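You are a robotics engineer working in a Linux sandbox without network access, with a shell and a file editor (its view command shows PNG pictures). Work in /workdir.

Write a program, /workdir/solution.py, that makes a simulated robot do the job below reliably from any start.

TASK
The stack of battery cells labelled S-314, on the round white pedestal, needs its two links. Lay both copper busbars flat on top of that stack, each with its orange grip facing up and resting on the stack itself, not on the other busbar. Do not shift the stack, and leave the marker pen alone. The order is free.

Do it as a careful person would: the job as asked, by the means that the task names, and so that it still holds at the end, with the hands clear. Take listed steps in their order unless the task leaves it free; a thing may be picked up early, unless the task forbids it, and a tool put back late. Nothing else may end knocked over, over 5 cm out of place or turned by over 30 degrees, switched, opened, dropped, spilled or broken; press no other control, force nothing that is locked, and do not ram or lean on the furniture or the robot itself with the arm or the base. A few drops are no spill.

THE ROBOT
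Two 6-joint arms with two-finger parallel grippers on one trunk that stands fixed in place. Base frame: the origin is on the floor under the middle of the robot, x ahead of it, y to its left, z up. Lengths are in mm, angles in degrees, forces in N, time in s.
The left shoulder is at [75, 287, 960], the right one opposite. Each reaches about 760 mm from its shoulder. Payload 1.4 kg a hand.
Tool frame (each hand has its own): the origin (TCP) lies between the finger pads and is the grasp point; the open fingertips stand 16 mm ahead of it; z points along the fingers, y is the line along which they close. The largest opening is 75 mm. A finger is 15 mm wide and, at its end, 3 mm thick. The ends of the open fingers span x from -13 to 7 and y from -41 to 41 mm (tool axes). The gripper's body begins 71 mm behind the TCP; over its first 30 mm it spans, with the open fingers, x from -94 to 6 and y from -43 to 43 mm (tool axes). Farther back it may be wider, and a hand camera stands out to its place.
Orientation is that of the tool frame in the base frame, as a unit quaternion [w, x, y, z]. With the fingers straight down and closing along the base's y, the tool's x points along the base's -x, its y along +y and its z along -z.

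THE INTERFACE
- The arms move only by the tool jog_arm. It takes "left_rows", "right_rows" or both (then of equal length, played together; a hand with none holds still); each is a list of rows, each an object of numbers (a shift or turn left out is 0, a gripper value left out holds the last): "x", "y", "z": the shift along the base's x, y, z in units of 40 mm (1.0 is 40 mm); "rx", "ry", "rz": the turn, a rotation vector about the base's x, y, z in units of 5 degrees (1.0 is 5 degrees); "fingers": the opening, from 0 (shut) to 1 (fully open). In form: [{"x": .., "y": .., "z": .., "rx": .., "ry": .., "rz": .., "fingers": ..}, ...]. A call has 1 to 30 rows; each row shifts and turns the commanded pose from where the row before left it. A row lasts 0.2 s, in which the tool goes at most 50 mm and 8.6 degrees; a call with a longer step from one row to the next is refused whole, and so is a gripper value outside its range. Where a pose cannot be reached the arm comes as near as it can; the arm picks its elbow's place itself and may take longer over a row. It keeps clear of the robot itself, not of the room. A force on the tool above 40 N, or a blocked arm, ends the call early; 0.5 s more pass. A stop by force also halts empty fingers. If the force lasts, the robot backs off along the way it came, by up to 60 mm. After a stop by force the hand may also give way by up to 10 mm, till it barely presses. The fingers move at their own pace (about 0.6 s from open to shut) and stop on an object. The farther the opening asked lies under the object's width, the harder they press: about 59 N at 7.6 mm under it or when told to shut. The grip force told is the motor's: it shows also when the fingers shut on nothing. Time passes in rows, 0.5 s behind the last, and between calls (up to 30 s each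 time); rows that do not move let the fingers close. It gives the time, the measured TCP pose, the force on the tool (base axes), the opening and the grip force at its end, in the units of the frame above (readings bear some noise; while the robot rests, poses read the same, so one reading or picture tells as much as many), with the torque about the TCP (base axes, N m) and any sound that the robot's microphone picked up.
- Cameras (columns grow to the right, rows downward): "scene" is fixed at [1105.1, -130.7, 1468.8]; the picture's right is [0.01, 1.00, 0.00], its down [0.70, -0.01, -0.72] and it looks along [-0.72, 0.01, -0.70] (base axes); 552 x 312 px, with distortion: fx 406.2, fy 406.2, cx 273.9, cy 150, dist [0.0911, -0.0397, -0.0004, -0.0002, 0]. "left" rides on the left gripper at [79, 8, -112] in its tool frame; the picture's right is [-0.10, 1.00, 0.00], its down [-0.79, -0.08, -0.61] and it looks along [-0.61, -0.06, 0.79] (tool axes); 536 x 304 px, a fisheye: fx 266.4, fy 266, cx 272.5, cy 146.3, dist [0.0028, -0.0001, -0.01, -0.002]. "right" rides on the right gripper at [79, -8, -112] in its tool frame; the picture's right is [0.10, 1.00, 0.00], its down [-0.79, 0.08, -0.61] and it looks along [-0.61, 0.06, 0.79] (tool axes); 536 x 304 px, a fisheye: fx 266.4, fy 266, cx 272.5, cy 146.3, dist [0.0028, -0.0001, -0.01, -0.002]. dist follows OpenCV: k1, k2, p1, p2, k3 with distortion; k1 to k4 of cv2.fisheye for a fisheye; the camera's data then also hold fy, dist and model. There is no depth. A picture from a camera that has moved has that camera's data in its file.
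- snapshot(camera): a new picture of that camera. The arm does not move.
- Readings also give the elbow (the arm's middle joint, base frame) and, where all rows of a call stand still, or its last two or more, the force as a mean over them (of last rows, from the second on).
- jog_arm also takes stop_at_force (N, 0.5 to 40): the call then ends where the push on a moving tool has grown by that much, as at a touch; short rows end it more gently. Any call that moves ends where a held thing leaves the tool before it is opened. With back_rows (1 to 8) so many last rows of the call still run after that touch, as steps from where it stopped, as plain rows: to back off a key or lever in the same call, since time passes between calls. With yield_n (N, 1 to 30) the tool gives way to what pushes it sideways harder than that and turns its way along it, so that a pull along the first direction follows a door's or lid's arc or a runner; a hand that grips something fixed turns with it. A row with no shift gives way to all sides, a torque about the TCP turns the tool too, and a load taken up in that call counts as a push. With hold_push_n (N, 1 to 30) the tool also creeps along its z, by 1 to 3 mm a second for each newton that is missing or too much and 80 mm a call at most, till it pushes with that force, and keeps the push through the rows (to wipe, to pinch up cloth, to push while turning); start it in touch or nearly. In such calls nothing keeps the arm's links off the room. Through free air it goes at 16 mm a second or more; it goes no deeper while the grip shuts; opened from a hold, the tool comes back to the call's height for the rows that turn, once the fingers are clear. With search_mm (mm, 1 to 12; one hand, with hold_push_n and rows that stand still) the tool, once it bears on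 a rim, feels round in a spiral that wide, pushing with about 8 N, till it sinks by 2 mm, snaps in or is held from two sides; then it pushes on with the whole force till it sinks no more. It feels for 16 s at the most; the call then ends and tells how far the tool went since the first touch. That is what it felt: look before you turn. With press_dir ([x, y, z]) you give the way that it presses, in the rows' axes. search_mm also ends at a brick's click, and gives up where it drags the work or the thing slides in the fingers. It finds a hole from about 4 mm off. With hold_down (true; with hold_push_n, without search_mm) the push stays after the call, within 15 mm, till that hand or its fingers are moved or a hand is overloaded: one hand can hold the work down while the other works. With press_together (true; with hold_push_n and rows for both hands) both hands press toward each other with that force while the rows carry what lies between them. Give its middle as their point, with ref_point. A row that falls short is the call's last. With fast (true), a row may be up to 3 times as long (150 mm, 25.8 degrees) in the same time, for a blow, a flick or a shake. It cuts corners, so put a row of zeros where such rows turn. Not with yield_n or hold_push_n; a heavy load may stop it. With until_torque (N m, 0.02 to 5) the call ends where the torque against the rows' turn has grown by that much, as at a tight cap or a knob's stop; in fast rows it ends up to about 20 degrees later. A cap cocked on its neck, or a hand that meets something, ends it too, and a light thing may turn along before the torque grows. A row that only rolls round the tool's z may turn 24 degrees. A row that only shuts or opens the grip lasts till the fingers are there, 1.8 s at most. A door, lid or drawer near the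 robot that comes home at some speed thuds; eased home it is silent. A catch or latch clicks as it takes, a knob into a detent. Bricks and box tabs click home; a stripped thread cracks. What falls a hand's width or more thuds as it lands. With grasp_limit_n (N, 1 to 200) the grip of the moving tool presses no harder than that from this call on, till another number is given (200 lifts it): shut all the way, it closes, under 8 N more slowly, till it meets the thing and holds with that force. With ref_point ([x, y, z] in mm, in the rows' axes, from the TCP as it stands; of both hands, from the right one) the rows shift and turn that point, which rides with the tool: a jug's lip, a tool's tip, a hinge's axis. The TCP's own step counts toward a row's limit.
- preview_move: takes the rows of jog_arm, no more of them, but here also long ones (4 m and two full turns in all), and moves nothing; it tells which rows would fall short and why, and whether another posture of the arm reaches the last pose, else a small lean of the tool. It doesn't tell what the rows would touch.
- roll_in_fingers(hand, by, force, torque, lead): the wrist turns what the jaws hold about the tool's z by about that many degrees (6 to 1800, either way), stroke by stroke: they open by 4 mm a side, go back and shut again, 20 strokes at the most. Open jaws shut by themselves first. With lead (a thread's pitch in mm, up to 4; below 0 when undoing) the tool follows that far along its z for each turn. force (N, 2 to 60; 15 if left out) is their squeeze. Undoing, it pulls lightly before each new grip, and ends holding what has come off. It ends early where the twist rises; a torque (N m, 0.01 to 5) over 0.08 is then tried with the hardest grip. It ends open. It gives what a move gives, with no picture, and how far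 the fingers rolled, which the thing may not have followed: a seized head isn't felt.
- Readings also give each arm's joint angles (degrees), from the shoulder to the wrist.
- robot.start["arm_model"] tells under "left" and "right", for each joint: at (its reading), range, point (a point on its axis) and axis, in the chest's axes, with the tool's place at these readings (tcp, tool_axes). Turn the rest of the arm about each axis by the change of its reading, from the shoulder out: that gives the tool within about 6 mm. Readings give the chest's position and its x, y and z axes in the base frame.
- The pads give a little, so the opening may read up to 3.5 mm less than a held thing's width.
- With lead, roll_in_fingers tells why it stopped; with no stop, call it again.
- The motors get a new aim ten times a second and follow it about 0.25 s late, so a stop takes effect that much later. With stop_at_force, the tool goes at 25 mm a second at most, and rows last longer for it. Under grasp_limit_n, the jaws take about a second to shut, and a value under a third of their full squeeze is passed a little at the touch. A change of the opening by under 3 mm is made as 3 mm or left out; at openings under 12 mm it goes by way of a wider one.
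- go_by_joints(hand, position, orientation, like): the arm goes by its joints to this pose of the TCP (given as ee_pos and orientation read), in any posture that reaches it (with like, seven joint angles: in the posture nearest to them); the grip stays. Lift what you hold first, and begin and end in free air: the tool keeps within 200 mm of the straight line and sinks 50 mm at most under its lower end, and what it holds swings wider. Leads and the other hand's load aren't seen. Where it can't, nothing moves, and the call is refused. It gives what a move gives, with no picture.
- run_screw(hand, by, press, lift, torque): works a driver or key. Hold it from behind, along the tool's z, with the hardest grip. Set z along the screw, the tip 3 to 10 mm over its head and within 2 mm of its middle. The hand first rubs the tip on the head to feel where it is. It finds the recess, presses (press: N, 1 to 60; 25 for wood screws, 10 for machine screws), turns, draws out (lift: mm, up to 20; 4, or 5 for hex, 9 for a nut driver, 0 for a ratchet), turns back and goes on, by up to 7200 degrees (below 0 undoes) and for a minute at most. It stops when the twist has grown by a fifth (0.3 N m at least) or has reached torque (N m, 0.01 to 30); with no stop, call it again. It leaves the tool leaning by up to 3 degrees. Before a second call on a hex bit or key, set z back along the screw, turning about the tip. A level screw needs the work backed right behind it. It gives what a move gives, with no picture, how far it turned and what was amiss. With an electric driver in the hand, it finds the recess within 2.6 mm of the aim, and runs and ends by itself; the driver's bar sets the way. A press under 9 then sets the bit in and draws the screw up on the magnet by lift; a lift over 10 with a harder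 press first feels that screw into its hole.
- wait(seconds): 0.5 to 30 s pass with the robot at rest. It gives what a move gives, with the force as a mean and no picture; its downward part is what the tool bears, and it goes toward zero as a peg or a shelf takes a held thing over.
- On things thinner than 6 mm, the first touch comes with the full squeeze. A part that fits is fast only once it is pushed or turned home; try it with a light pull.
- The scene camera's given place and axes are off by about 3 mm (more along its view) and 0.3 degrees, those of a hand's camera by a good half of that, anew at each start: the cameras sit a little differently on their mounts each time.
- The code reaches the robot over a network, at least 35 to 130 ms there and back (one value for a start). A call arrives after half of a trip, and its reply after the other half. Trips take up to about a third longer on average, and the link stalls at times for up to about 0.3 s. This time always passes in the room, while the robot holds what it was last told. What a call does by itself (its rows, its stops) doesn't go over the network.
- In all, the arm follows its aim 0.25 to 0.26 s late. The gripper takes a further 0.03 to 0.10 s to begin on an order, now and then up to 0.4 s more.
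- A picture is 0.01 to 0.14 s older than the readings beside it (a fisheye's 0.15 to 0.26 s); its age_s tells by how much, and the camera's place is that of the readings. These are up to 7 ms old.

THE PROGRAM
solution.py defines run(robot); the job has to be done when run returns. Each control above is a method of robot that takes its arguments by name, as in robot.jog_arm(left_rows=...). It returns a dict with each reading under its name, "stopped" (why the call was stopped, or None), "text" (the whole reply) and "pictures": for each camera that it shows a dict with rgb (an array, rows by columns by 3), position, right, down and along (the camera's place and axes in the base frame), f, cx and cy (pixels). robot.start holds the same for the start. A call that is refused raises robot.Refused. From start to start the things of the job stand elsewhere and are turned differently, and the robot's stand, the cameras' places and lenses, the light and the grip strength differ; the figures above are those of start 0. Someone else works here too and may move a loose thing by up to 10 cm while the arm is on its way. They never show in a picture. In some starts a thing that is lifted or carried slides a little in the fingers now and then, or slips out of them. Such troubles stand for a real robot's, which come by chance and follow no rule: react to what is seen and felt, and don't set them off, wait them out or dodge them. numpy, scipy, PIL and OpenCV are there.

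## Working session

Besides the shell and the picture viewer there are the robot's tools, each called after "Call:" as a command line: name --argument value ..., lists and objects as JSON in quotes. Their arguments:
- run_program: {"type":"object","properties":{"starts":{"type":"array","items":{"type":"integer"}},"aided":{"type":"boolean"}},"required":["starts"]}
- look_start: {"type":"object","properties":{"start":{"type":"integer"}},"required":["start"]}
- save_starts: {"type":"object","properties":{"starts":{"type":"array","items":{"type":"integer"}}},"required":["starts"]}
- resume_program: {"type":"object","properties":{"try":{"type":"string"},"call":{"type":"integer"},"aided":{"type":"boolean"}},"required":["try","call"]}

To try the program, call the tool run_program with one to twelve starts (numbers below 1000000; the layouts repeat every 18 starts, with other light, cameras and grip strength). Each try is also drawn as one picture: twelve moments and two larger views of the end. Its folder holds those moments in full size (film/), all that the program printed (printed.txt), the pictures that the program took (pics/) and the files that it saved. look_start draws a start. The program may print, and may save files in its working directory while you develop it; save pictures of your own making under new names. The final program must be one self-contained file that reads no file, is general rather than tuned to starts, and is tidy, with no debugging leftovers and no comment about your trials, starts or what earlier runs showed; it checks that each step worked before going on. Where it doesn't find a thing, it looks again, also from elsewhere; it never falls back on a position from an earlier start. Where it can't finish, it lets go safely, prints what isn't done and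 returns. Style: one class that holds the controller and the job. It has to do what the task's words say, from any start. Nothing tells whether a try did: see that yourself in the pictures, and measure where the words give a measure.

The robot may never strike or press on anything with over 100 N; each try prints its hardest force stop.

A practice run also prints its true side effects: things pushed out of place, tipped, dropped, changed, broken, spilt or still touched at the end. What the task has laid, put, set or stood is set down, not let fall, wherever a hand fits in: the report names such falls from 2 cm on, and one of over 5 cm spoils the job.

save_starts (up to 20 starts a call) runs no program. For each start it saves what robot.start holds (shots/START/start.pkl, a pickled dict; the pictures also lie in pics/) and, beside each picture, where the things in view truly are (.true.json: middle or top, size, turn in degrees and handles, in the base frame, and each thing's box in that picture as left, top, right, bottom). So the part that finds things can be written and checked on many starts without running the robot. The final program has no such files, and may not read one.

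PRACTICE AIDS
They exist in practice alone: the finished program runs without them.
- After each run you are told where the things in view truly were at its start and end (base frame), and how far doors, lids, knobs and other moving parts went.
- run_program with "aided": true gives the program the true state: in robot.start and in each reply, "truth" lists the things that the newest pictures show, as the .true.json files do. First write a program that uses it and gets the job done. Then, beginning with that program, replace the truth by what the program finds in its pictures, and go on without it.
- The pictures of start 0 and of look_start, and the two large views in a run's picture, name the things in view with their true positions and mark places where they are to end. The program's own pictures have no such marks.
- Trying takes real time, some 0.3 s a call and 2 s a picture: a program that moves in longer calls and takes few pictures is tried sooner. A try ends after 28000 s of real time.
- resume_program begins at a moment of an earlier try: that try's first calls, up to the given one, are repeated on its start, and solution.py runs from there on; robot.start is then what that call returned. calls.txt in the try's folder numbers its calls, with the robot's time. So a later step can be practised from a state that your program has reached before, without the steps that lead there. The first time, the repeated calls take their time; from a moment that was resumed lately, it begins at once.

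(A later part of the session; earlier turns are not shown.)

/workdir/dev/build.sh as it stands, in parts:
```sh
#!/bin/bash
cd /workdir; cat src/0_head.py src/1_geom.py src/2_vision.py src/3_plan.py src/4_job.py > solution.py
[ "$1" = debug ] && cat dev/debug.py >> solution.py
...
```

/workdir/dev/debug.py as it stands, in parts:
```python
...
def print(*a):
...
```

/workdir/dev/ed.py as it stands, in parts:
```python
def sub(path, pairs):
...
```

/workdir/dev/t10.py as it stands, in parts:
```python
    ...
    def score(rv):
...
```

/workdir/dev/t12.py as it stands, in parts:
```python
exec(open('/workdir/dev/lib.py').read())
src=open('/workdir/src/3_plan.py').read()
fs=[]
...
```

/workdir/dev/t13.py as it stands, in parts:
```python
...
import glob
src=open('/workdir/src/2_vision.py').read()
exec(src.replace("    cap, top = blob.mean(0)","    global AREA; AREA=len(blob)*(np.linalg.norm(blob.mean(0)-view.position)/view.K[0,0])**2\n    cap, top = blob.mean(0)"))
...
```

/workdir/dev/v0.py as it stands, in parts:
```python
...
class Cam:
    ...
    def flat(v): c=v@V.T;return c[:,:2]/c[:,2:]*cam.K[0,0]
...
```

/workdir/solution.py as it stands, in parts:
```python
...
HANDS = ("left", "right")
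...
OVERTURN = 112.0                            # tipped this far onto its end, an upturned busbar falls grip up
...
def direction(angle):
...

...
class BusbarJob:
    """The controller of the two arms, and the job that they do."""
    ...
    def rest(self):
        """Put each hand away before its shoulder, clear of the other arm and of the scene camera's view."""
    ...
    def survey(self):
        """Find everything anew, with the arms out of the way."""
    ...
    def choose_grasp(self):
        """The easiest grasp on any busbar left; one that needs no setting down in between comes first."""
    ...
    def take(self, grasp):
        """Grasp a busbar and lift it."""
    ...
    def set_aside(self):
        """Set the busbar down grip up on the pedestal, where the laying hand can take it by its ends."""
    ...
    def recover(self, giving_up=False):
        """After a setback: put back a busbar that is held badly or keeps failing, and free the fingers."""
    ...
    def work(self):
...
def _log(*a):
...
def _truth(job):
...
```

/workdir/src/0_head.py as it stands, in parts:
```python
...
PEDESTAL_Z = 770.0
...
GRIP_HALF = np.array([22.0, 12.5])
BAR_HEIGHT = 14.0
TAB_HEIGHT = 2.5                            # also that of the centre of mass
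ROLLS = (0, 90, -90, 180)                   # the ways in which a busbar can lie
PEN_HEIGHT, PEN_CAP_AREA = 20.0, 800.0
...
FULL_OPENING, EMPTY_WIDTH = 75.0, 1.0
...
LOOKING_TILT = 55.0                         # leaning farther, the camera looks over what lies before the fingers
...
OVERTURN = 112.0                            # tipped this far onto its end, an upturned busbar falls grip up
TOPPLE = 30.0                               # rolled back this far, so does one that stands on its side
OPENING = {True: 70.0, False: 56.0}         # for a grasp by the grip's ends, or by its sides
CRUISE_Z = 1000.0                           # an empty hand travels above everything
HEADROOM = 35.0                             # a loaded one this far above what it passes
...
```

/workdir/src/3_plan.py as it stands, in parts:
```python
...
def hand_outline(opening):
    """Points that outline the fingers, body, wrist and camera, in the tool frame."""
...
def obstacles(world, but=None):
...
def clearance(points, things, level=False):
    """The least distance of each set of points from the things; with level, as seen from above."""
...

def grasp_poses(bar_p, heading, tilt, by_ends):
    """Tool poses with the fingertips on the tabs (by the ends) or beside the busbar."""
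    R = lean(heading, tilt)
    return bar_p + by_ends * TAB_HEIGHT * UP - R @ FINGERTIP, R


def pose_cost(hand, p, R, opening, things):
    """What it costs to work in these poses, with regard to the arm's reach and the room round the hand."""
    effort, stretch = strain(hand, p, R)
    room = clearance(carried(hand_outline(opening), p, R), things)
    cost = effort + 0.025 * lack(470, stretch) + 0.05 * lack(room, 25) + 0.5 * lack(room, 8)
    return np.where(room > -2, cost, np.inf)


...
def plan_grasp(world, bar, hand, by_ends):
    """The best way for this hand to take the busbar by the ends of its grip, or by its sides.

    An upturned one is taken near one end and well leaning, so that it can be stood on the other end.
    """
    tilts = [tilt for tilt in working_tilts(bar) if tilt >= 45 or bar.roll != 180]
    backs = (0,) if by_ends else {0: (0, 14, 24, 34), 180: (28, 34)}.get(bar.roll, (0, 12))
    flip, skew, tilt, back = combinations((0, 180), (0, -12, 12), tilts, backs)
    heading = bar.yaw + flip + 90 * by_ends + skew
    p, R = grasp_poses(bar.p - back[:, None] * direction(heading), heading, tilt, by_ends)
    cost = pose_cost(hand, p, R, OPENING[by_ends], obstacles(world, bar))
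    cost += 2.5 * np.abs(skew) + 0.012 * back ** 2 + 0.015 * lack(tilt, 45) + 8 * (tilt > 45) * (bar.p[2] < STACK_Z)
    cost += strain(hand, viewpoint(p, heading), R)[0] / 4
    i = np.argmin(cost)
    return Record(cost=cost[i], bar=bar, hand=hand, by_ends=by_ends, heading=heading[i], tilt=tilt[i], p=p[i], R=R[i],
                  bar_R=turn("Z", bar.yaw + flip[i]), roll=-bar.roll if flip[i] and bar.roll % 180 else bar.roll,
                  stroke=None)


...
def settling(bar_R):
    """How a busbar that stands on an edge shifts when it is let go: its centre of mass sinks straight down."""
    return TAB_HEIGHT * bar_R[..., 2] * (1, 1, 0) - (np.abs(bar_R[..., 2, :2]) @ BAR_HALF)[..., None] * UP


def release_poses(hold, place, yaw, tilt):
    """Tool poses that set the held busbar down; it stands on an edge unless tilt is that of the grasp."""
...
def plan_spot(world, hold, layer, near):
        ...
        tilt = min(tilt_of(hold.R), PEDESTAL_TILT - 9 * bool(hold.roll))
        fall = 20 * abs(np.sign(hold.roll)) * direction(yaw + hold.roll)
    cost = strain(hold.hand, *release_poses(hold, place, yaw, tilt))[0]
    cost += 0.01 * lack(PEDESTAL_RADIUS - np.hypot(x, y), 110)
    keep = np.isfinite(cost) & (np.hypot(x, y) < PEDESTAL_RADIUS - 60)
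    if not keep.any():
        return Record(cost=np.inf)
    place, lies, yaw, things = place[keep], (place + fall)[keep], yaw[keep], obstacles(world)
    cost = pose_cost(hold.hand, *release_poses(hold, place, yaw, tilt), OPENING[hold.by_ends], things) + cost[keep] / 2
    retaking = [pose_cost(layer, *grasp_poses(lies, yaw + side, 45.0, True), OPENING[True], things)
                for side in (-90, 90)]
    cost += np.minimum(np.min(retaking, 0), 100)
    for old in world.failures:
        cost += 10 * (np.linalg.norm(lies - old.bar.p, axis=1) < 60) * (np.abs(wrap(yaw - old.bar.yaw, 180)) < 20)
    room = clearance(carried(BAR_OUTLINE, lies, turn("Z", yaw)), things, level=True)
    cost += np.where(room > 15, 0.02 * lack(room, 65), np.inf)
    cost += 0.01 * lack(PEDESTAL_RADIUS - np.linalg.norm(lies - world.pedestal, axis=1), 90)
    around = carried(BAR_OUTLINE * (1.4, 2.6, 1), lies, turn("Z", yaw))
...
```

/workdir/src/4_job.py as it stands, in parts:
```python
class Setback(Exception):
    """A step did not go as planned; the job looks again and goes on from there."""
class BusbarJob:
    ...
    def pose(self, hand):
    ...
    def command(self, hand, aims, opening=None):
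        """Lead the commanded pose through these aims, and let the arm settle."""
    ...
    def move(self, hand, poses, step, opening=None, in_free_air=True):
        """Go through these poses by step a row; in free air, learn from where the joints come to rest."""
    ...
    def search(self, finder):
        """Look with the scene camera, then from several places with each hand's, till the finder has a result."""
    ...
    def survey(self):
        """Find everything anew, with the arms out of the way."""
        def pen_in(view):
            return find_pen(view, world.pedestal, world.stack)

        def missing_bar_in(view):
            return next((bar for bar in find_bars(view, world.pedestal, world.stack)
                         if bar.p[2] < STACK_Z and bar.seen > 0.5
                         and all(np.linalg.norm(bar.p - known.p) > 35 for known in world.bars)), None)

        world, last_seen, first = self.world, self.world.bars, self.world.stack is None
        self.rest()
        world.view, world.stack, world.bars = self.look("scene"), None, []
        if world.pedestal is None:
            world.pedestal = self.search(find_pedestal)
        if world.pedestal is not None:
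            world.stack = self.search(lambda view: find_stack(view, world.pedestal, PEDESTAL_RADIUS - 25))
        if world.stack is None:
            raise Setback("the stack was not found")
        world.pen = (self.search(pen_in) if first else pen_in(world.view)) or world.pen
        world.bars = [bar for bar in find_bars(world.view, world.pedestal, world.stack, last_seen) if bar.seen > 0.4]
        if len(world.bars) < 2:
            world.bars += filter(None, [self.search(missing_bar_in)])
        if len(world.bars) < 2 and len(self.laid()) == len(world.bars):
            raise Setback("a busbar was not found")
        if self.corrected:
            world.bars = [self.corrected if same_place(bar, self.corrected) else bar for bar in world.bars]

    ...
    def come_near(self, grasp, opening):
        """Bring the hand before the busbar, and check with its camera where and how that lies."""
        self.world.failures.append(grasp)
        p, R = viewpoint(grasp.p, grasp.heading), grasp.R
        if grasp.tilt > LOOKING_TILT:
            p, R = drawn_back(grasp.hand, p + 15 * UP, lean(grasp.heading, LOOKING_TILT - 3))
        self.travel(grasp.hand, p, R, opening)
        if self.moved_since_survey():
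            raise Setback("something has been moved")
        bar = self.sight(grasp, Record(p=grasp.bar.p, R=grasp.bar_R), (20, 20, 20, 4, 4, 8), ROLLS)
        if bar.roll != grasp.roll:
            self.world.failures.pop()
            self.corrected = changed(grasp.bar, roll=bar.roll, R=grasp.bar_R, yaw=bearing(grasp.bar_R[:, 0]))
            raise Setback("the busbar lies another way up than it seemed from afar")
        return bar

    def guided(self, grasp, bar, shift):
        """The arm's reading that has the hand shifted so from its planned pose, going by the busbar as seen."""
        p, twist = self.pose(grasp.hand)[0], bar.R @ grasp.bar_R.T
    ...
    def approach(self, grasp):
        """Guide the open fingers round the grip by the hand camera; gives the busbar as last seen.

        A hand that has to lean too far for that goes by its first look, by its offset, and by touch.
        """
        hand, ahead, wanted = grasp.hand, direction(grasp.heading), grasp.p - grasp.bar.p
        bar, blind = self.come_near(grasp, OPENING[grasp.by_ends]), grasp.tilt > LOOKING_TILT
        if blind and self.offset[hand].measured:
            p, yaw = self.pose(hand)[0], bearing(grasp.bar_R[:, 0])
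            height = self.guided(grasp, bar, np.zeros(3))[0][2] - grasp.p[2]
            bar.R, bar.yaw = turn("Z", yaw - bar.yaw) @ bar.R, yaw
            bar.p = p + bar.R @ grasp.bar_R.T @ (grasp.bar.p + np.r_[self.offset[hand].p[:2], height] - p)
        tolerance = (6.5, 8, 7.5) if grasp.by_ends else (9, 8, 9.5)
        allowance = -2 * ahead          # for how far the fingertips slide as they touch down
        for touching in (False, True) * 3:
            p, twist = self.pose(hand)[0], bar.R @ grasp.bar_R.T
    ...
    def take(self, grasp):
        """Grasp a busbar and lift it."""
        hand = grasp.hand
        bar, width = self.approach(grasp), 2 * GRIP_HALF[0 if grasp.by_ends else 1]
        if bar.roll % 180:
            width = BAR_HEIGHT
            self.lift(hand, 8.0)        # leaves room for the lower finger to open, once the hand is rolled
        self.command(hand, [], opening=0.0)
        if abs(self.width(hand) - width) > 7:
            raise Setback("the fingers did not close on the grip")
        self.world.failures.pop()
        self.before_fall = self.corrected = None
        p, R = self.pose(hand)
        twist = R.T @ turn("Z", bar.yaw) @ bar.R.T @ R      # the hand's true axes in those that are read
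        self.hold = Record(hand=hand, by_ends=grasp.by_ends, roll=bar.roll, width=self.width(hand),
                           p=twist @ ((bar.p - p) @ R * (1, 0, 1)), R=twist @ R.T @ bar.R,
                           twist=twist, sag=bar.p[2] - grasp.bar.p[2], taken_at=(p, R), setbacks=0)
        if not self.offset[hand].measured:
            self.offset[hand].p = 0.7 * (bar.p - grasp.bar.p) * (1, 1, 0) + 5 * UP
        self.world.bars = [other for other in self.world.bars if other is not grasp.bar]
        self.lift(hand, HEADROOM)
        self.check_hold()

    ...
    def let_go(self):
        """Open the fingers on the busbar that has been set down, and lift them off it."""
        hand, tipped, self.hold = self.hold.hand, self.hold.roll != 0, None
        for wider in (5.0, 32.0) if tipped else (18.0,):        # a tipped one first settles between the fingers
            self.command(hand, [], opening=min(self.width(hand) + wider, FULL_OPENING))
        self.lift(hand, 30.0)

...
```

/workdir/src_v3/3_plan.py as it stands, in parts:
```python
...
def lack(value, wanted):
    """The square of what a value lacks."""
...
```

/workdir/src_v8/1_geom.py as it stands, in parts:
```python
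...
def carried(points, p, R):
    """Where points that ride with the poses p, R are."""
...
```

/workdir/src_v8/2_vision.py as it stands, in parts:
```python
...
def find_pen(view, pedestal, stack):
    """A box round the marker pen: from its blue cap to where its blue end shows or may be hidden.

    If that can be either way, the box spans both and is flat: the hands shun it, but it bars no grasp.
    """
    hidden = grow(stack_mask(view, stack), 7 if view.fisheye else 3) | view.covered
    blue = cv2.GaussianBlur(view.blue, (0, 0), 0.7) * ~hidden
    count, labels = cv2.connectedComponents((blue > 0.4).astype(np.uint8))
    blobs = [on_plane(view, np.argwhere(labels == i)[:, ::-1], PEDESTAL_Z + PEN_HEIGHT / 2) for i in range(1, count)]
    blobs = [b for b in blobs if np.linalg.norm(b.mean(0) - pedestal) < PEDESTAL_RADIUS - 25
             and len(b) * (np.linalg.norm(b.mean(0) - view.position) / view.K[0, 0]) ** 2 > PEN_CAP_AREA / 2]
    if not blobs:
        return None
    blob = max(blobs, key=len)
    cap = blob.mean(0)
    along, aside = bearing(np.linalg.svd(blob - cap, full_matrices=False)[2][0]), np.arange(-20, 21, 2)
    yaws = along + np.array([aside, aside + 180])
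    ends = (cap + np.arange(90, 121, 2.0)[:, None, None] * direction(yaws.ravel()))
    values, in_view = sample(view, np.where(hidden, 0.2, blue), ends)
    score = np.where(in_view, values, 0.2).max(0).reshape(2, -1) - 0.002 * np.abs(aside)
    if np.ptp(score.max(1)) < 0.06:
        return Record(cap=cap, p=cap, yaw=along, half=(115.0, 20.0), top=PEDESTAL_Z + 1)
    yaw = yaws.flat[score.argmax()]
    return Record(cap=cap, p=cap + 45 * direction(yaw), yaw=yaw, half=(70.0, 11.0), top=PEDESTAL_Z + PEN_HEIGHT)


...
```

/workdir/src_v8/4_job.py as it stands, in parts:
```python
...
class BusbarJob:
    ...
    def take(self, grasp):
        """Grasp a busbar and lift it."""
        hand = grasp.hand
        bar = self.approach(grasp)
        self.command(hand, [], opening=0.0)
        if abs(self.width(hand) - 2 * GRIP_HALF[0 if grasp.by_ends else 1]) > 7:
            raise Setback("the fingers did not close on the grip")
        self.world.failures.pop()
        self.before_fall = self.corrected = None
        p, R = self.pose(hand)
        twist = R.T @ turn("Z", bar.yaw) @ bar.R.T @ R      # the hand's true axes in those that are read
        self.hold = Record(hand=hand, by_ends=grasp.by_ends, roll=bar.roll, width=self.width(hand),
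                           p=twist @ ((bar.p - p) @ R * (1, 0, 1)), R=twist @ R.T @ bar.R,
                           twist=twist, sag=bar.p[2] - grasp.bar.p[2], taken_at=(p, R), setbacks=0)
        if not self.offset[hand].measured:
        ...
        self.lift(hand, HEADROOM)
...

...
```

```bash
cd /workdir && python3 - <<'E'
exec(open('dev/ed.py').read())
sub('src/0_head.py',[('''OPENING = {True: 70.0, False: 56.0}         # for a grasp by the grip's ends, or by its sides
''','''FINGER_ROOM = 28.0                          # the fingers open this much wider than what they take
''')])
sub('src/2_vision.py',[
('''half=(115.0, 20.0), top=PEDESTAL_Z + 1)''','''half=(115.0, 20.0), top=PEDESTAL_Z + 1, sure=False)'''),
('''half=(70.0, 11.0), top=PEDESTAL_Z + PEN_HEIGHT)''','''half=(70.0, 11.0), top=PEDESTAL_Z + PEN_HEIGHT, sure=True)''')])
sub('src/3_plan.py',[
('''    room = clearance(carried(hand_outline(opening), p, R), things)
    cost = effort + 0.025 * lack(470, stretch) + 0.05 * lack(room, 25) + 0.5 * lack(room, 8)
    return np.where(room > -2, cost, np.inf)
''','''    points = carried(hand_outline(opening), p, R)
    room = np.array([clearance(points, [thing]) for thing in things])
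    crowding = np.where(room > -2, 0.05 * lack(room, 25) + 0.5 * lack(room, 8), np.inf)
    return effort + 0.025 * lack(470, stretch) + crowding.sum(0)
'''),
('''def grasp_poses(bar_p''','''def grasp_width(by_ends, roll):
    return 2 * GRIP_HALF[0] if by_ends else BAR_HEIGHT if roll % 180 else 2 * GRIP_HALF[1]


def grasp_poses(bar_p'''),
('''    cost = pose_cost(hand, p, R, OPENING[by_ends], obstacles(world, bar))
''','''    cost = pose_cost(hand, p, R, grasp_width(by_ends, bar.roll) + FINGER_ROOM, obstacles(world, bar))
'''),
('''    cost = pose_cost(hold.hand, *release_poses(hold, place, yaw, tilt), OPENING[hold.by_ends], things) + cost[keep] / 2
''','''    cost = cost[keep] / 2 + pose_cost(hold.hand, *release_poses(hold, place, yaw, tilt), hold.width + FINGER_ROOM, things)
'''),
('''45.0, True), OPENING[True], things)''','''45.0, True), FULL_OPENING, things)'''),
])
sub('src/4_job.py',[
('''        def pen_in(view):
            return find_pen(view, world.pedestal, world.stack)
''','''        def sure_pen_in(view):
            pen = find_pen(view, world.pedestal, world.stack)
            if pen and (pen.sure or not world.pen or np.linalg.norm(pen.cap - world.pen.cap) > 20):
                world.pen = pen
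            return pen if pen and pen.sure else None
'''),
('''        world.pen = (self.search(pen_in) if first else pen_in(world.view)) or world.pen
''','''        if not sure_pen_in(world.view) and first:
            self.search(sure_pen_in)
'''),
('''        bar, blind = self.come_near(grasp, OPENING[grasp.by_ends]), grasp.tilt > LOOKING_TILT
''','''        bar = self.come_near(grasp, grasp_width(grasp.by_ends, grasp.roll) + FINGER_ROOM)
        blind = grasp.tilt > LOOKING_TILT
'''),
('''                return bar
            allowance -=''','''                return bar
            if touching and miss[2] > BAR_HEIGHT:
                raise Setback("something is in the fingers' way")
            allowance -='''),
('''        bar, width = self.approach(grasp), 2 * GRIP_HALF[0 if grasp.by_ends else 1]
        if bar.roll % 180:
            width = BAR_HEIGHT
''','''        bar = self.approach(grasp)
        if bar.roll % 180:
'''),
('''        if abs(self.width(hand) - width) > 7:''','''        if abs(self.width(hand) - grasp_width(grasp.by_ends, bar.roll)) > 7:'''),
('''(5.0, 32.0) if tipped''','''(5.0, FINGER_ROOM) if tipped'''),
])
E
grep -n "OPENING\[" src/*.py; awk 'length>120{print FILENAME": "FNR}' src/*.py; grep -h -B1 "" /dev/null; for f in runs/0{34,35,38,39,46}_*/log.txt; do grep -A1 touch_down $f | grep sight | sed -E 's/.*miss\[([^]]*)\].*/\1/' | awk -v f=$f '$3>10{print f,$0}'; done
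```

```text
src/2_vision.py: 240
src/3_plan.py: 249
runs/034_start158/log.txt  0.7  1.8 13.7
runs/039_start190/log.txt -1.3 -0.2 10.2
```

```bash
cd /workdir && sed -n 240p src/2_vision.py && sed -n 249p src/3_plan.py && python3 - <<'E'
exec(open('dev/ed.py').read())
sub('src/2_vision.py',[('''    yaw = yaws.flat[score.argmax()]
    return Record(cap=cap, p=cap + 45 * direction(yaw), yaw=yaw, half=(70.0, 11.0), top=PEDESTAL_Z + PEN_HEIGHT, sure=True)''',
'''    yaw, top = yaws.flat[score.argmax()], PEDESTAL_Z + PEN_HEIGHT
    return Record(cap=cap, p=cap + 45 * direction(yaw), yaw=yaw, half=(70.0, 11.0), top=top, sure=True)''')])
sub('src/3_plan.py',[('''    cost = cost[keep] / 2 + pose_cost(hold.hand, *release_poses(hold, place, yaw, tilt), hold.width + FINGER_ROOM, things)
''','''    cost = cost[keep] / 2
    cost += pose_cost(hold.hand, *release_poses(hold, place, yaw, tilt), hold.width + FINGER_ROOM, things)
''')])
E
cat > dev/stage_side.py <<'E'

def run(robot):
    global locate_bar, OVERTURN
    job = BusbarJob(robot); job.survey(); w = job.world
    rng = np.random.default_rng(int(w.stack.p[0] * 100))
    real, keep = locate_bar, OVERTURN
    for n in range(2):
        try:
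            job.survey(); job.choose_grasp()
            gs = [plan_grasp(w, b, h, True) for b in w.bars for h in HANDS if b.roll == 0]
            g = min(gs, key=lambda g: g.cost)
            if g.cost > 100: break
            job.take(g)
            locate_bar = lambda v, p, R, roll, *a, **k: real(v, p, R, 0, *a, **k)
            job.hold.roll, OVERTURN = 180, 88.0
            w.failures = [Record(bar=Record(p=np.r_[w.pedestal[:2] + rng.uniform(-250, 100, 2), 770], yaw=rng.uniform(0, 180))) for _ in range(300)]
            job.set_aside()
        except Setback as e:
            _log('staging', e); job.recover(True)
        locate_bar, OVERTURN, w.failures = real, keep, []
        job.before_fall = None
    job.rest()
    _log('STAGED', _truth(job))
    job.work()
E
dev/build.sh debug && cat dev/stage_side.py >> solution.py
```

```text
    return Record(cap=cap, p=cap + 45 * direction(yaw), yaw=yaw, half=(70.0, 11.0), top=PEDESTAL_Z + PEN_HEIGHT, sure=True)
    cost = cost[keep] / 2 + pose_cost(hold.hand, *release_poses(hold, place, yaw, tilt), hold.width + FINGER_ROOM, things)
1466 solution.py
```

Call:
run_program --starts '[5001,5002,5004,5005,5006,5007,5008,5009]' --aided true

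```text
start 5001: the program ran to its end; ended at 161 s after 104 calls; force stops 0; side effects: none; picture: runs/052_start5001/film.png
truly, at the start (base frame, mm): copper busbar middle [509.0, -71.0, 777.0], turned -100.0 degrees; cell stack middle [678.0, -141.0, 818.0], turned 126.0 degrees; copper busbar middle [445.0, 72.0, 777.0], turned 94.0 degrees
truly, at the end (base frame, mm): copper busbar middle [647.0, -99.0, 873.0], turned 33.0 degrees; cell stack middle [678.0, -141.0, 818.0], turned 126.0 degrees; copper busbar middle [675.0, -135.0, 868.0], turned 40.0 degrees
Both busbars lie on the stack.

start 5002: the program ran to its end; ended at 308 s after 203 calls; force stops 0; side effects: none; picture: runs/052_start5002/film.png
truly, at the start (base frame, mm): copper busbar middle [500.0, -63.0, 777.0], turned -20.0 degrees; cell stack middle [716.0, 52.0, 818.0], turned -133.0 degrees; copper busbar middle [536.0, 144.0, 777.0], turned -16.0 degrees
truly, at the end (base frame, mm): copper busbar middle [677.0, 15.0, 873.0], turned -45.0 degrees; cell stack middle [716.0, 52.0, 818.0], turned -133.0 degrees; copper busbar middle [708.0, 43.0, 868.0], turned -44.0 degrees
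Setback: stopped in row 5 (left hand): the held thing left the tool; the commanded pose is
Setback: stopped in row 5 (right hand): the held thing left the tool; the commanded pose i
Both busbars lie on the stack.

start 5004: the program ran to its end; ended at 481 s after 378 calls; force stops 0; side effects: none; picture: runs/052_start5004/film.png
truly, at the start (base frame, mm): copper busbar middle [622.0, -148.0, 777.0], turned 113.0 degrees; cell stack middle [767.0, -100.0, 818.0], turned 161.0 degrees; copper busbar middle [506.0, 136.0, 777.0], turned 58.0 degrees
truly, at the end (base frame, mm): copper busbar middle [717.0, -93.0, 873.0], turned 81.0 degrees; cell stack middle [767.0, -100.0, 818.0], turned 161.0 degrees; copper busbar middle [753.0, -97.0, 868.0], turned -97.0 degrees
Both busbars lie on the stack.

start 5005: the program ran to its end; ended at 276 s after 195 calls; force stops 0; side effects: none; picture: runs/052_start5005/film.png
truly, at the start (base frame, mm): copper busbar middle [535.0, 85.0, 777.0], turned -167.0 degrees; cell stack middle [650.0, -109.0, 818.0], turned 56.0 degrees; copper busbar middle [593.0, 160.0, 777.0], turned -15.0 degrees
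truly, at the end (base frame, mm): copper busbar middle [665.0, -98.0, 868.0], turned 141.0 degrees; cell stack middle [650.0, -109.0, 818.0], turned 56.0 degrees; copper busbar middle [635.0, -126.0, 868.0], turned -38.0 degrees
Setback: the busbar lies another way up than it seemed from afar.
Both busbars lie on the stack.

start 5006: the program ran to its end; ended at 403 s after 274 calls; force stops 0; side effects: none; picture: runs/052_start5006/film.png
truly, at the start (base frame, mm): copper busbar middle [483.0, -42.0, 777.0], turned 127.0 degrees; cell stack middle [692.0, -13.0, 818.0], turned 99.0 degrees; copper busbar middle [559.0, 112.0, 777.0], turned 170.0 degrees
truly, at the end (base frame, mm): copper busbar middle [674.0, -26.0, 871.0], turned 112.0 degrees; cell stack middle [692.0, -13.0, 818.0], turned 99.0 degrees; copper busbar middle [706.0, 2.0, 871.0], turned 114.0 degrees
Setback: stopped in row 5 (right hand): the held thing left the tool; the commanded pose i
Setback: stopped in row 5 (right hand): the held thing left the tool; the commanded pose i
Both busbars lie on the stack.

start 5007: the program ran to its end; ended at 1588 s after 1211 calls; force stops 0; side effects: none; picture: runs/052_start5007/film.png
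truly, at the start (base frame, mm): copper busbar middle [491.0, -65.0, 777.0], turned 124.0 degrees; cell stack middle [790.0, -177.0, 818.0], turned -176.0 degrees; copper busbar middle [469.0, 33.0, 777.0], turned -131.0 degrees
truly, at the end (base frame, mm): copper busbar middle [805.0, -173.0, 868.0], turned -86.0 degrees; cell stack middle [790.0, -177.0, 818.0], turned -176.0 degrees; copper busbar middle [765.0, -178.0, 868.0], turned 95.0 degrees
Setback: the busbar lies another way up than it seemed from afar.
Setback: the busbar lies another way up than it seemed from afar.
Setback: something has been moved.
Setback: something has been moved.
Both busbars lie on the stack.

start 5008: the program ran to its end; ended at 1785 s after 1383 calls; force stops 0; side effects: busbar tipped; picture: runs/052_start5008/film.png
truly, at the start (base frame, mm): copper busbar middle [655.0, -211.0, 777.0], turned -141.0 degrees; cell stack middle [808.0, -135.0, 818.0], turned 45.0 degrees; copper busbar middle [579.0, -5.0, 777.0], turned 84.0 degrees
truly, at the end (base frame, mm): copper busbar middle [637.0, -136.0, 782.0], turned -125.0 degrees; cell stack middle [808.0, -135.0, 818.0], turned 45.0 degrees; copper busbar middle [797.0, -145.0, 868.0], turned -59.0 degrees
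Not done: 1 of the two busbars not seen lying on the stack (it took too many tries).

start 5009: the program ran to its end; ended at 1415 s after 614 calls; force stops 0; side effects: busbar tipped; picture: runs/052_start5009/film.png
truly, at the start (base frame, mm): copper busbar middle [670.0, 50.0, 777.0], turned 23.0 degrees; cell stack middle [786.0, -48.0, 818.0], turned -134.0 degrees; copper busbar middle [508.0, 44.0, 777.0], turned -121.0 degrees
truly, at the end (base frame, mm): copper busbar middle [770.0, -65.0, 868.0], turned 125.0 degrees; cell stack middle [786.0, -48.0, 818.0], turned -134.0 degrees; copper busbar middle [681.0, -54.0, 782.0], turned 114.0 degrees
Setback: stopped in row 7 (right hand): the held thing left the tool; the commanded pose i
Setback: stopped in row 17 (right hand): the held thing left the tool; the commanded pose 
Setback: the busbar lies another way up than it seemed from afar.
Setback: stopped in row 6 (right hand): the held thing left the tool; the commanded pose i
Setback: the busbar lies another way up than it seemed from afar.
Setback: stopped in row 19 (right hand): the held thing left the tool; the commanded pose 
Setback: stopped in row 5 (right hand): the held thing left the tool; the commanded pose i
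Setback: the busbar lies another way up than it seemed from afar.
Not done: 1 of the two busbars not seen lying on the stack (it took too many tries).
```

```bash
cd /workdir && cat > dev/rel.py <<'E'
import sys,glob,re
for d in sorted(glob.glob(f'/workdir/runs/{sys.argv[1]}_*')):
    L=open(d+'/cmd.txt').read().splitlines(); print(d.split('/')[-1]); n=0
    T=lambda l:[(int(a),int(b),int(c),int(y),int(t)) for a,b,c,y,t in re.findall(r'\[(-?\d+) (-?\d+) (\d+) y(-?\d+) t(\d+)',l)]
    for i,l in enumerate(L):
        if 'touch_down/set_down/set_aside' in l and i+3<len(L) and 'let_go' in L[i+1] and ' let_go' in L[i+2]:
            p=[float(x) for x in re.search(r' p \[([^]]*)\]',l).group(1).split()]
            near=lambda l:min(T(l),key=lambda t:(t[0]-p[0])**2+(t[1]-p[1])**2)
            n+=1
            if n<int(sys.argv[2]): print('  ',l.split()[0],l.split()[2],*[near(L[i+k]) for k in range(4)])
    print('   n',n)
E
python3 dev/rel.py 052 12
```

```text
052_start5001
   52 right (476, -90, 810, 48, 92) (498, -111, 777, 21, 0) (498, -111, 777, 21, 0) (498, -111, 777, 21, 0)
   n 1
052_start5002
   85 right (516, -14, 806, -179, 88) (514, -16, 784, 172, 77) (517, -17, 782, 179, 90) (517, -17, 782, 179, 90)
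   n 1
052_start5004
   36 right (509, -97, 806, 1, 85) (508, -99, 782, 5, 90) (508, -99, 782, 5, 90) (508, -99, 782, 5, 90)
   75 left (500, 102, 790, -36, 85) (500, 102, 783, -35, 90) (500, 102, 783, -35, 90) (500, 102, 782, -35, 90)
   122 left (506, 85, 786, -24, 59) (505, 84, 784, -24, 65) (501, 76, 782, -24, 90) (501, 76, 782, -24, 90)
   166 left (506, 90, 788, -24, 58) (506, 88, 784, -25, 67) (502, 81, 782, -25, 90) (502, 81, 782, -25, 90)
   208 left (505, 86, 788, -26, 56) (504, 86, 784, -25, 56) (507, 93, 782, -25, 25) (506, 91, 777, -22, 0)
   304 right (588, -110, 788, 56, 61) (589, -112, 784, 56, 68) (596, -117, 782, 56, 90) (596, -117, 782, 56, 90)
   342 right (590, -125, 787, 56, 60) (591, -126, 784, 56, 67) (599, -131, 782, 56, 90) (599, -131, 782, 56, 90)
   387 right (589, -132, 788, 57, 59) (590, -134, 784, 57, 67) (598, -139, 782, 57, 90) (598, -139, 782, 57, 90)
   433 right (589, -128, 788, 57, 57) (589, -128, 784, 57, 56) (585, -125, 782, 57, 31) (583, -124, 777, 57, 0)
   n 9
052_start5005
   37 left (507, 50, 797, 128, 85) (514, 53, 777, 107, 0) (514, 53, 777, 107, 0) (514, 53, 777, 107, 0)
   82 right (478, 9, 788, -120, 87) (475, 9, 782, -120, 90) (475, 9, 782, -120, 90) (475, 9, 782, -120, 90)
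   144 right (525, 40, 785, 172, 59) (524, 39, 784, 172, 55) (524, 36, 777, 172, 0) (524, 36, 777, 172, 0)
   n 3
052_start5006
   59 right (509, 24, 803, 11, 88) (510, 19, 782, 11, 90) (510, 19, 782, 11, 90) (510, 19, 782, 11, 90)
   219 right (527, 11, 787, 71, 59) (529, 10, 784, 71, 66) (537, 7, 782, 71, 90) (537, 7, 782, 71, 90)
   262 right (526, -3, 789, 69, 60) (528, -5, 784, 69, 73) (535, -7, 782, 69, 90) (535, -7, 782, 69, 90)
   305 right (522, -9, 790, 70, 56) (524, -9, 784, 68, 67) (532, -13, 782, 68, 90) (532, -13, 782, 68, 90)
   n 4
052_start5007
   39 right (533, -82, 798, -1, 84) (532, -75, 782, 8, 90) (532, -75, 782, 8, 90) (532, -75, 782, 8, 90)
   100 left (529, 79, 791, 130, 81) (528, 79, 782, 130, 90) (528, 79, 782, 130, 90) (528, 79, 782, 130, 90)
   168 right (597, -106, 789, 59, 63) (599, -108, 784, 59, 71) (605, -111, 782, 59, 90) (605, -111, 782, 59, 90)
   227 left (564, 27, 785, 139, 60) (563, 26, 784, 139, 65) (557, 20, 782, 139, 90) (557, 20, 782, 139, 90)
   286 right (600, -141, 789, 59, 58) (602, -143, 784, 59, 66) (609, -147, 782, 59, 90) (609, -147, 782, 59, 90)
   330 right (599, -143, 789, 59, 59) (601, -144, 784, 58, 67) (608, -149, 782, 58, 90) (608, -149, 782, 58, 90)
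   374 right (602, -142, 789, 58, 58) (603, -143, 784, 57, 67) (611, -147, 782, 57, 90) (611, -147, 782, 57, 90)
   417 right (599, -141, 790, 58, 60) (600, -143, 784, 58, 67) (607, -147, 782, 58, 90) (607, -147, 782, 58, 90)
   459 right (601, -142, 789, 57, 59) (603, -144, 784, 58, 66) (611, -149, 782, 58, 90) (611, -149, 782, 58, 90)
   504 right (603, -158, 789, 58, 57) (605, -161, 784, 59, 65) (613, -166, 782, 59, 90) (613, -166, 782, 59, 90)
   547 right (597, -163, 789, 59, 59) (599, -163, 784, 61, 71) (606, -167, 782, 61, 90) (606, -167, 782, 61, 90)
   n 30
052_start5008
   39 left (545, 104, 807, -48, 90) (545, 103, 782, -47, 90) (545, 103, 782, -47, 90) (545, 103, 782, -47, 90)
   81 right (509, -53, 789, -170, 84) (507, -53, 782, -172, 90) (507, -53, 782, -172, 90) (507, -53, 782, -172, 90)
   123 right (603, -110, 789, -122, 61) (605, -110, 784, -121, 67) (612, -114, 782, -121, 90) (612, -114, 782, -121, 90)
   172 left (560, 58, 785, -39, 62) (559, 57, 784, -38, 67) (553, 51, 782, -38, 90) (553, 51, 782, -38, 90)
   215 left (590, 8, 785, -37, 60) (589, 7, 784, -37, 67) (584, 0, 782, -37, 90) (584, 0, 782, -37, 90)
   258 left (582, 16, 784, -38, 65) (582, 17, 784, -38, 63) (584, 19, 777, -38, 0) (584, 19, 777, -38, 0)
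   348 right (624, -141, 789, -123, 59) (626, -143, 784, -123, 69) (633, -148, 782, -123, 90) (633, -148, 782, -123, 90)
   390 right (631, -139, 788, -123, 59) (632, -140, 784, -123, 67) (639, -145, 782, -123, 90) (639, -145, 782, -123, 90)
   431 right (625, -143, 789, -122, 60) (627, -145, 784, -122, 71) (633, -149, 782, -122, 90) (633, -149, 782, -122, 90)
   471 right (629, -135, 789, -124, 60) (631, -136, 784, -124, 77) (636, -139, 782, -124, 90) (636, -139, 782, -124, 90)
   513 right (624, -142, 790, -124, 59) (626, -142, 784, -124, 74) (631, -145, 782, -124, 90) (631, -145, 782, -124, 90)
   n 41
052_start5009
   246 right (513, -14, 816, 168, 78) (492, 5, 777, 143, 0) (492, 5, 777, 143, 0) (492, 5, 777, 143, 0)
   n 1
```

```bash
cd /workdir && python3 - <<'E'
exec(open('dev/ed.py').read())
sub('src/0_head.py',[('TOPPLE = 30.0','TOPPLE = 52.0'),('''TAB_HEIGHT = 2.5                            # also that of the centre of mass
''','''TAB_HEIGHT = 2.5
''')])
sub('src/3_plan.py',[('''when it is let go: its centre of mass sinks straight down."""''','''when it is let go: its plate sinks about straight down."""''')])
sub('src/4_job.py',[
('''        """Open the fingers on the busbar that has been set down, and lift them off it."""
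        hand, tipped, self.hold = self.hold.hand, self.hold.roll != 0, None
        for wider in (5.0, FINGER_ROOM) if tipped else (18.0,):        # a tipped one first settles between the fingers
            self.command(hand, [], opening=min(self.width(hand) + wider, FULL_OPENING))
''','''        """Open the fingers on the busbar that has been set down, and lift them off it or draw them from under it."""
        hand, roll, self.hold = self.hold.hand, self.hold.roll, None
        self.command(hand, [], opening=min(self.width(hand) + (FINGER_ROOM if roll else 18), FULL_OPENING))
        if roll % 180:
            p, R = self.pose(hand)
            self.move(hand, [(p - 30 * R[:, 2], R)], step=9.0, in_free_air=False)
''')])
E
grep -E "survey|choose|hover|let_go|push|Setb|STAGED" runs/052_start5009/log.txt | cut -c1-200 | sed -E 's/mg.*laid=//' | sed -n 1,75p; dev/build.sh debug && cat dev/stage_side.py >> solution.py
```

```text
6 survey stack [790.4 -53.1] y-135 [510.6  38.5 770. ] y58 r0 m0.08 s1.02 | [673.5  45.1 770. ] y21 r0 m0.08 s1.01 [670 50 777 y23 t0] [508 44 777 y-121 t0]
6 survey stack [790.4 -53.1] y-135 [510.5  38.5 770. ] y58 r0 m0.08 s1.02 | [673.5  45.1 770. ] y21 r0 m0.07 s1.01 [670 50 777 y23 t0] [508 44 777 y-121 t0]
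6 choose_grasp left ends=True cost 14 head 328 tilt 45 layer right [670 50 777 y23 t0] [508 44 777 y-121 t0]
18 survey stack [790.4 -53.1] y-135 [673.5  45.  770. ] y21 r0 m0.07 s1.00 | [473.2 -28.6 770. ] y65 r0 m0.08 s1.02 [670 50 777 y23 t0] [470 -23 777 y-114 t0]
18 choose_grasp right ends=True cost 10 head 335 tilt 45 layer right [670 50 777 y23 t0] [470 -23 777 y-114 t0]
47 hover [488.  80. 770.] y132 tilt -76 cost 34 err [ 1.8 -2.8 20.8] [670 50 777 y23 t0] [475 65 841 y132 t81]
80 let_go  [670 50 777 y23 t0] [483 -26 777 y-114 t0]
STAGED [670 50 777 y23 t0] [483 -26 777 y-114 t0]
86 survey stack [790.4 -53.1] y-135 [673.6  45.1 770. ] y21 r0 m0.07 s1.00 | [485.  -31.7 770. ] y66 r0 m0.08 s1.02 [670 50 777 y23 t0] [483 -26 777 y-114 t0]
86 choose_grasp right ends=True cost 9 head 336 tilt 45 layer right [670 50 777 y23 t0] [483 -26 777 y-114 t0]
Setback: stopped in row 7 (right hand): the held thing left the tool; the commanded pose is now the measured one.
114 survey stack [790.4 -53.1] y-135 [673.6  45.  770. ] y21 r0 m0.07 s1.00 | [558.6 -64.1 770. ] y80 r0 m0.09 s1.03 [670 50 777 y23 t0] [556 -59 777 y-99 t0]
114 choose_grasp right ends=True cost 3 head 350 tilt 45 layer right [670 50 777 y23 t0] [556 -59 777 y-99 t0]
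Setback: stopped in row 17 (right hand): the held thing left the tool; the commanded pose is now the measured one.
144 survey stack [790.4 -53.1] y-135 [673.5  45.  770. ] y21 r0 m0.07 s1.00 | [ 605. -149.  770.] y134 r0 m0.17 s1.07 [670 50 777 y23 t0] [609 -145 777 y-47 t180]
144 choose_grasp right ends=True cost 2 head 404 tilt 45 layer right [670 50 777 y23 t0] [609 -145 777 y-47 t180]
Setback: the busbar lies another way up than it seemed from afar.
158 survey stack [790.4 -53.1] y-135 [673.6  45.  770. ] y21 r0 m0.07 s1.01 | [ 605. -149.  770.] y-46 r180 m0.17 s1.07 [670 50 777 y23 t0] [609 -145 777 y-47 t180]
158 choose_grasp right ends=False cost 37 head -46 tilt 45 layer right [670 50 777 y23 t0] [609 -145 777 y-47 t180]
Setback: stopped in row 6 (right hand): the held thing left the tool; the commanded pose is now the measured one.
185 survey stack [790.4 -53.1] y-135 [673.5  45.  770. ] y21 r0 m0.07 s1.01 | [ 596.3 -140.2  770. ] y76 r90 m0.11 s1.06 [670 50 777 y23 t0] [587 -133 777 y-105 t180]
185 choose_grasp right ends=False cost 24 head 76 tilt 45 layer right [670 50 777 y23 t0] [587 -133 777 y-105 t180]
Setback: the busbar lies another way up than it seemed from afar.
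200 survey stack [790.4 -53.2] y-135 [673.6  45.1 770. ] y21 r0 m0.07 s1.01 | [ 596.3 -140.2  770. ] y76 r180 m0.11 s1.06 [670 50 777 y23 t0] [587 -133 777 y-105 t180]
200 choose_grasp right ends=False cost 34 head 76 tilt 45 layer right [670 50 777 y23 t0] [587 -133 777 y-105 t180]
240 hover [528. -20. 770.] y144 tilt -57 cost 36 err [-3.9  1.3 -2.9] [670 50 777 y23 t0] [510 -17 833 y160 t78]
250 let_go  [670 50 777 y23 t0] [492 5 777 y143 t0]
258 survey stack [790.4 -53.1] y-135 [495.   -1.5 770. ] y145 r0 m0.08 s1.02 | [673.4  45.  770. ] y21 r0 m0.08 s1.01 [670 50 777 y23 t0] [492 5 777 y143 t0]
258 choose_grasp right ends=True cost 1 head 415 tilt 45 layer right [670 50 777 y23 t0] [492 5 777 y143 t0]
Setback: stopped in row 19 (right hand): the held thing left the tool; the commanded pose is now the measured one.
298 survey stack [790.4 -53.1] y-135 [673.6  45.  770. ] y21 r0 m0.08 s1.01 | [687.7 -78.4 770. ] y134 r0 m0.17 s0.91 [670 50 777 y23 t0] [677 -70 777 y129 t180]
298 choose_grasp right ends=False cost 49 head 21 tilt 49 layer right [670 50 777 y23 t0] [677 -70 777 y129 t180]
Setback: stopped in row 5 (right hand): the held thing left the tool; the commanded pose is now the measured one.
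336 survey stack [790.4 -53.1] y-135 [668.6  33.5 770. ] y21 r0 m0.07 s0.94 | [692.2 -73.6 770. ] y128 r0 m0.18 s0.91 [665 39 777 y23 t0] [677 -70 777 y129 t180]
336 choose_grasp right ends=False cost 40 head 21 tilt 49 layer right [665 39 777 y23 t0] [677 -70 777 y129 t180]
362 hover [568. -20. 770.] y72 tilt 49 cost 18 err [-2.6 -4.3 -2.3] [557 -42 814 y69 t3] [677 -70 777 y129 t180]
374 let_go  [565 -35 777 y71 t0] [677 -70 777 y129 t180]
389 survey stack [790.4 -53.1] y-135 [567.1 -40.3 770. ] y70 r0 m0.08 s1.03 | [687.5 -78.3 770. ] y133 r0 m0.17 s0.91 [565 -35 777 y71 t0] [677 -70 777 y129 t180]
389 choose_grasp right ends=True cost 6 head 340 tilt 45 layer right [565 -35 777 y71 t0] [677 -70 777 y129 t180]
413 hover [780.2 -60.4 861. ] y-55 tilt 82 cost 20 err [ -1.7  -2.5 -10. ] [763 -68 904 y124 t40] [677 -70 777 y129 t180]
424 let_go  [770 -65 868 y125 t0] [677 -70 777 y129 t180]
441 survey stack [790.3 -53. ] y-135 [775.4 -69.4 863.5] y127 r0 m0.06 s1.07 True | [687.7 -77.9 770. ] y134 r0 m0.17 s0.91 [770 -65 868 y125 t0] [677 -70 777 y129 t18
450 survey stack [790.3 -53. ] y-135 [775.4 -69.5 863.5] y127 r0 m0.07 s1.07 True | [687.8 -78.  770. ] y135 r0 m0.17 s0.91 [770 -65 868 y125 t0] [677 -70 777 y129 t18
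450 choose_grasp right ends=True cost 82 head 405 tilt 49 layer right [770 -65 868 y125 t0] [677 -70 777 y129 t180]
Setback: the busbar lies another way up than it seemed from afar.
475 survey stack [790.3 -53. ] y-135 [775.3 -69.4 863.5] y127 r0 m0.07 s1.07 True | [687.8 -78.  770. ] y-45 r180 m0.17 s0.91 [770 -65 868 y125 t0] [677 -70 777 y129 t
475 choose_grasp right ends=None cost 233 head 19 tilt 49 layer right [770 -65 868 y125 t0] [677 -70 777 y129 t180]
491 push [ -2.2 -54.7   5.    7.8 -44.9   5.   27.7 -25.2   5. ] [770 -65 868 y125 t0] [681 -61 782 y131 t90]
508 survey stack [790.3 -53. ] y-135 [775.3 -69.4 863.5] y127 r0 m0.07 s1.07 True | [683.3 -70.1 770. ] y136 r-90 m0.07 s0.96 [770 -65 868 y125 t0] [681 -61 782 y131 t
508 choose_grasp right ends=None cost 276 head 20 tilt 49 layer right [770 -65 868 y125 t0] [681 -61 782 y131 t90]
523 push [-46.9 -10.4   5.  -37.1  -0.3   5.  -17.7  19.9  27. ] [770 -65 868 y125 t0] [682 -58 782 y114 t90]
540 survey stack [790.3 -53. ] y-135 [775.3 -69.4 863.5] y127 r0 m0.07 s1.07 True | [687.9 -67.4 770. ] y119 r-90 m0.08 s0.95 [770 -65 868 y125 t0] [682 -58 782 y114 t
540 choose_grasp right ends=None cost 198 head 0 tilt 49 layer right [770 -65 868 y125 t0] [682 -58 782 y114 t90]
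557 push [-17.  -52.3   5.   -4.7 -45.6   5.   19.9 -32.2   5. ] [770 -65 868 y125 t0] [682 -58 782 y115 t90]
574 survey stack [790.3 -53. ] y-135 [775.3 -69.4 863.5] y127 r0 m0.07 s1.07 True | [684.9 -70.1 770. ] y120 r-90 m0.08 s0.94 [770 -65 868 y125 t0] [682 -58 782 y115 t
574 choose_grasp right ends=None cost 200 head 20 tilt 49 layer right [770 -65 868 y125 t0] [682 -58 782 y115 t90]
590 push [-16.5 -50.8   5.   -4.5 -43.7   5.   19.7 -29.5   5. ] [770 -65 868 y125 t0] [682 -58 782 y115 t90]
606 survey stack [790.3 -53. ] y-135 [775.3 -69.5 863.5] y127 r0 m0.07 s1.07 True | [688.6 -70.7 770. ] y120 r-90 m0.08 s0.93 [770 -65 868 y125 t0] [682 -58 782 y115 t
606 choose_grasp right ends=None cost 235 head 0 tilt 49 layer right [770 -65 868 y125 t0] [682 -58 782 y115 t90]
622 push [-15.4 -53.    5.   -3.3 -45.9   5.   20.9 -31.9   5. ] [770 -65 868 y125 t0] [682 -58 782 y115 t90]
638 survey stack [790.3 -53. ] y-135 [775.3 -69.5 863.5] y127 r0 m0.07 s1.07 True | [684.9 -67.1 770. ] y120 r-90 m0.08 s0.94 [770 -65 868 y125 t0] [682 -58 782 y115 t
638 choose_grasp right ends=None cost 250 head 0 tilt 49 layer right [770 -65 868 y125 t0] [682 -58 782 y115 t90]
654 push [-15.7 -52.9   5.   -3.6 -45.9   5.   20.7 -31.9   5. ] [770 -65 868 y125 t0] [682 -58 782 y119 t90]
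671 survey stack [790.3 -53. ] y-135 [775.3 -69.5 863.5] y127 r0 m0.06 s1.07 True | [688.  -71.5 770. ] y124 r-90 m0.09 s0.95 [770 -65 868 y125 t0] [682 -58 782 y119 t
671 choose_grasp right ends=None cost 286 head -0 tilt 49 layer right [770 -65 868 y125 t0] [682 -58 782 y119 t90]
687 push [-11.6 -54.3   5.   -0.  -46.4   5.   23.2 -30.8   5. ] [770 -65 868 y125 t0] [682 -58 782 y119 t90]
704 survey stack [790.3 -53. ] y-135 [775.2 -69.4 863.5] y127 r0 m0.07 s1.07 True | [684.2 -67.7 770. ] y124 r-90 m0.08 s0.95 [770 -65 868 y125 t0] [682 -58 782 y119 t
704 choose_grasp right ends=None cost 303 head 0 tilt 49 layer right [770 -65 868 y125 t0] [682 -58 782 y119 t90]
720 push [-11.4 -54.3   5.    0.2 -46.4   5.   23.3 -30.6   5. ] [770 -65 868 y125 t0] [681 -59 782 y127 t90]
737 survey stack [790.3 -53. ] y-135 [775.3 -69.5 863.5] y127 r0 m0.07 s1.07 True | [683.5 -70.6 770. ] y133 r-90 m0.08 s0.96 [770 -65 868 y125 t0] [681 -59 782 y127 t
737 choose_grasp right ends=None cost 257 head 20 tilt 49 layer right [770 -65 868 y125 t0] [681 -59 782 y127 t90]
753 push [ -4.4 -54.3   5.    5.9 -44.9   5.   26.5 -25.9   5. ] [770 -65 868 y125 t0] [681 -59 782 y127 t90]
770 survey stack [790.3 -53. ] y-135 [775.4 -69.4 863.5] y127 r0 m0.07 s1.07 True | [683.5 -67.6 770. ] y133 r-90 m0.08 s0.95 [770 -65 868 y125 t0] [681 -59 782 y127 t
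770 choose_grasp right ends=None cost 316 head 20 tilt 49 layer right [770 -65 868 y125 t0] [681 -59 782 y127 t90]
786 push [-47.7  -7.2   5.  -37.4   2.2   5.  -16.8  21.2  27. ] [770 -65 868 y125 t0] [682 -56 782 y108 t90]
1468 solution.py
```

Call:
run_program --starts '[5004,5006,5007,5008]' --aided true

```text
start 5004: the program ran to its end; ended at 266 s after 199 calls; force stops 0; side effects: none; picture: runs/053_start5004/film.png
truly, at the start (base frame, mm): copper busbar middle [622.0, -148.0, 777.0], turned 113.0 degrees; cell stack middle [767.0, -100.0, 818.0], turned 161.0 degrees; copper busbar middle [506.0, 136.0, 777.0], turned 58.0 degrees
truly, at the end (base frame, mm): copper busbar middle [718.0, -83.0, 873.0], turned 75.0 degrees; cell stack middle [767.0, -100.0, 818.0], turned 161.0 degrees; copper busbar middle [753.0, -98.0, 868.0], turned -101.0 degrees
Both busbars lie on the stack.

start 5006: the program ran to its end; ended at 278 s after 190 calls; force stops 0; side effects: none; picture: runs/053_start5006/film.png
truly, at the start (base frame, mm): copper busbar middle [483.0, -42.0, 777.0], turned 127.0 degrees; cell stack middle [692.0, -13.0, 818.0], turned 99.0 degrees; copper busbar middle [559.0, 112.0, 777.0], turned 170.0 degrees
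truly, at the end (base frame, mm): copper busbar middle [708.0, 4.0, 871.0], turned -66.0 degrees; cell stack middle [692.0, -13.0, 818.0], turned 99.0 degrees; copper busbar middle [673.0, -27.0, 871.0], turned 113.0 degrees
Setback: stopped in row 5 (left hand): the held thing left the tool; the commanded pose is
Setback: stopped in row 4 (left hand): the held thing left the tool; the commanded pose is
Both busbars lie on the stack.

start 5007: the program ran to its end; ended at 209 s after 144 calls; force stops 0; side effects: none; picture: runs/053_start5007/film.png
truly, at the start (base frame, mm): copper busbar middle [491.0, -65.0, 777.0], turned 124.0 degrees; cell stack middle [790.0, -177.0, 818.0], turned -176.0 degrees; copper busbar middle [469.0, 33.0, 777.0], turned -131.0 degrees
truly, at the end (base frame, mm): copper busbar middle [780.0, -173.0, 868.0], turned 94.0 degrees; cell stack middle [790.0, -177.0, 818.0], turned -176.0 degrees; copper busbar middle [738.0, -180.0, 873.0], turned 95.0 degrees
Setback: the left hand did not get where it was sent.
Both busbars lie on the stack.

start 5008: the program ran to its end; ended at 261 s after 182 calls; force stops 0; side effects: none; picture: runs/053_start5008/film.png
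truly, at the start (base frame, mm): copper busbar middle [655.0, -211.0, 777.0], turned -141.0 degrees; cell stack middle [808.0, -135.0, 818.0], turned 45.0 degrees; copper busbar middle [579.0, -5.0, 777.0], turned 84.0 degrees
truly, at the end (base frame, mm): copper busbar middle [771.0, -162.0, 873.0], turned 125.0 degrees; cell stack middle [808.0, -135.0, 818.0], turned 45.0 degrees; copper busbar middle [803.0, -145.0, 868.0], turned -63.0 degrees
Both busbars lie on the stack.
```

```bash
cd /workdir && python3 dev/rel.py 053 12; grep snapshot runs/052_start5009/calls.txt | awk '$2>430 && $2<545' | tr '\n' ';'
```

```text
053_start5004
   n 0
053_start5006
   n 0
053_start5007
   n 0
053_start5008
   n 0
253 432.2 s snapshot;254 432.7 s snapshot;256 436.5 s snapshot;258 441.0 s snapshot;259 441.6 s snapshot;261 445.5 s snapshot;264 456.7 s snapshot;265 456.9 s snapshot;267 465.8 s snapshot;268 466.5 s snapshot;270 470.4 s snapshot;273 481.9 s snapshot;274 482.1 s snapshot;279 499.1 s snapshot;280 499.6 s snapshot;282 503.4 s snapshot;285 514.5 s snapshot;286 514.7 s snapshot;291 530.9 s snapshot;292 531.4 s snapshot;294 535.3 s snapshot;
```

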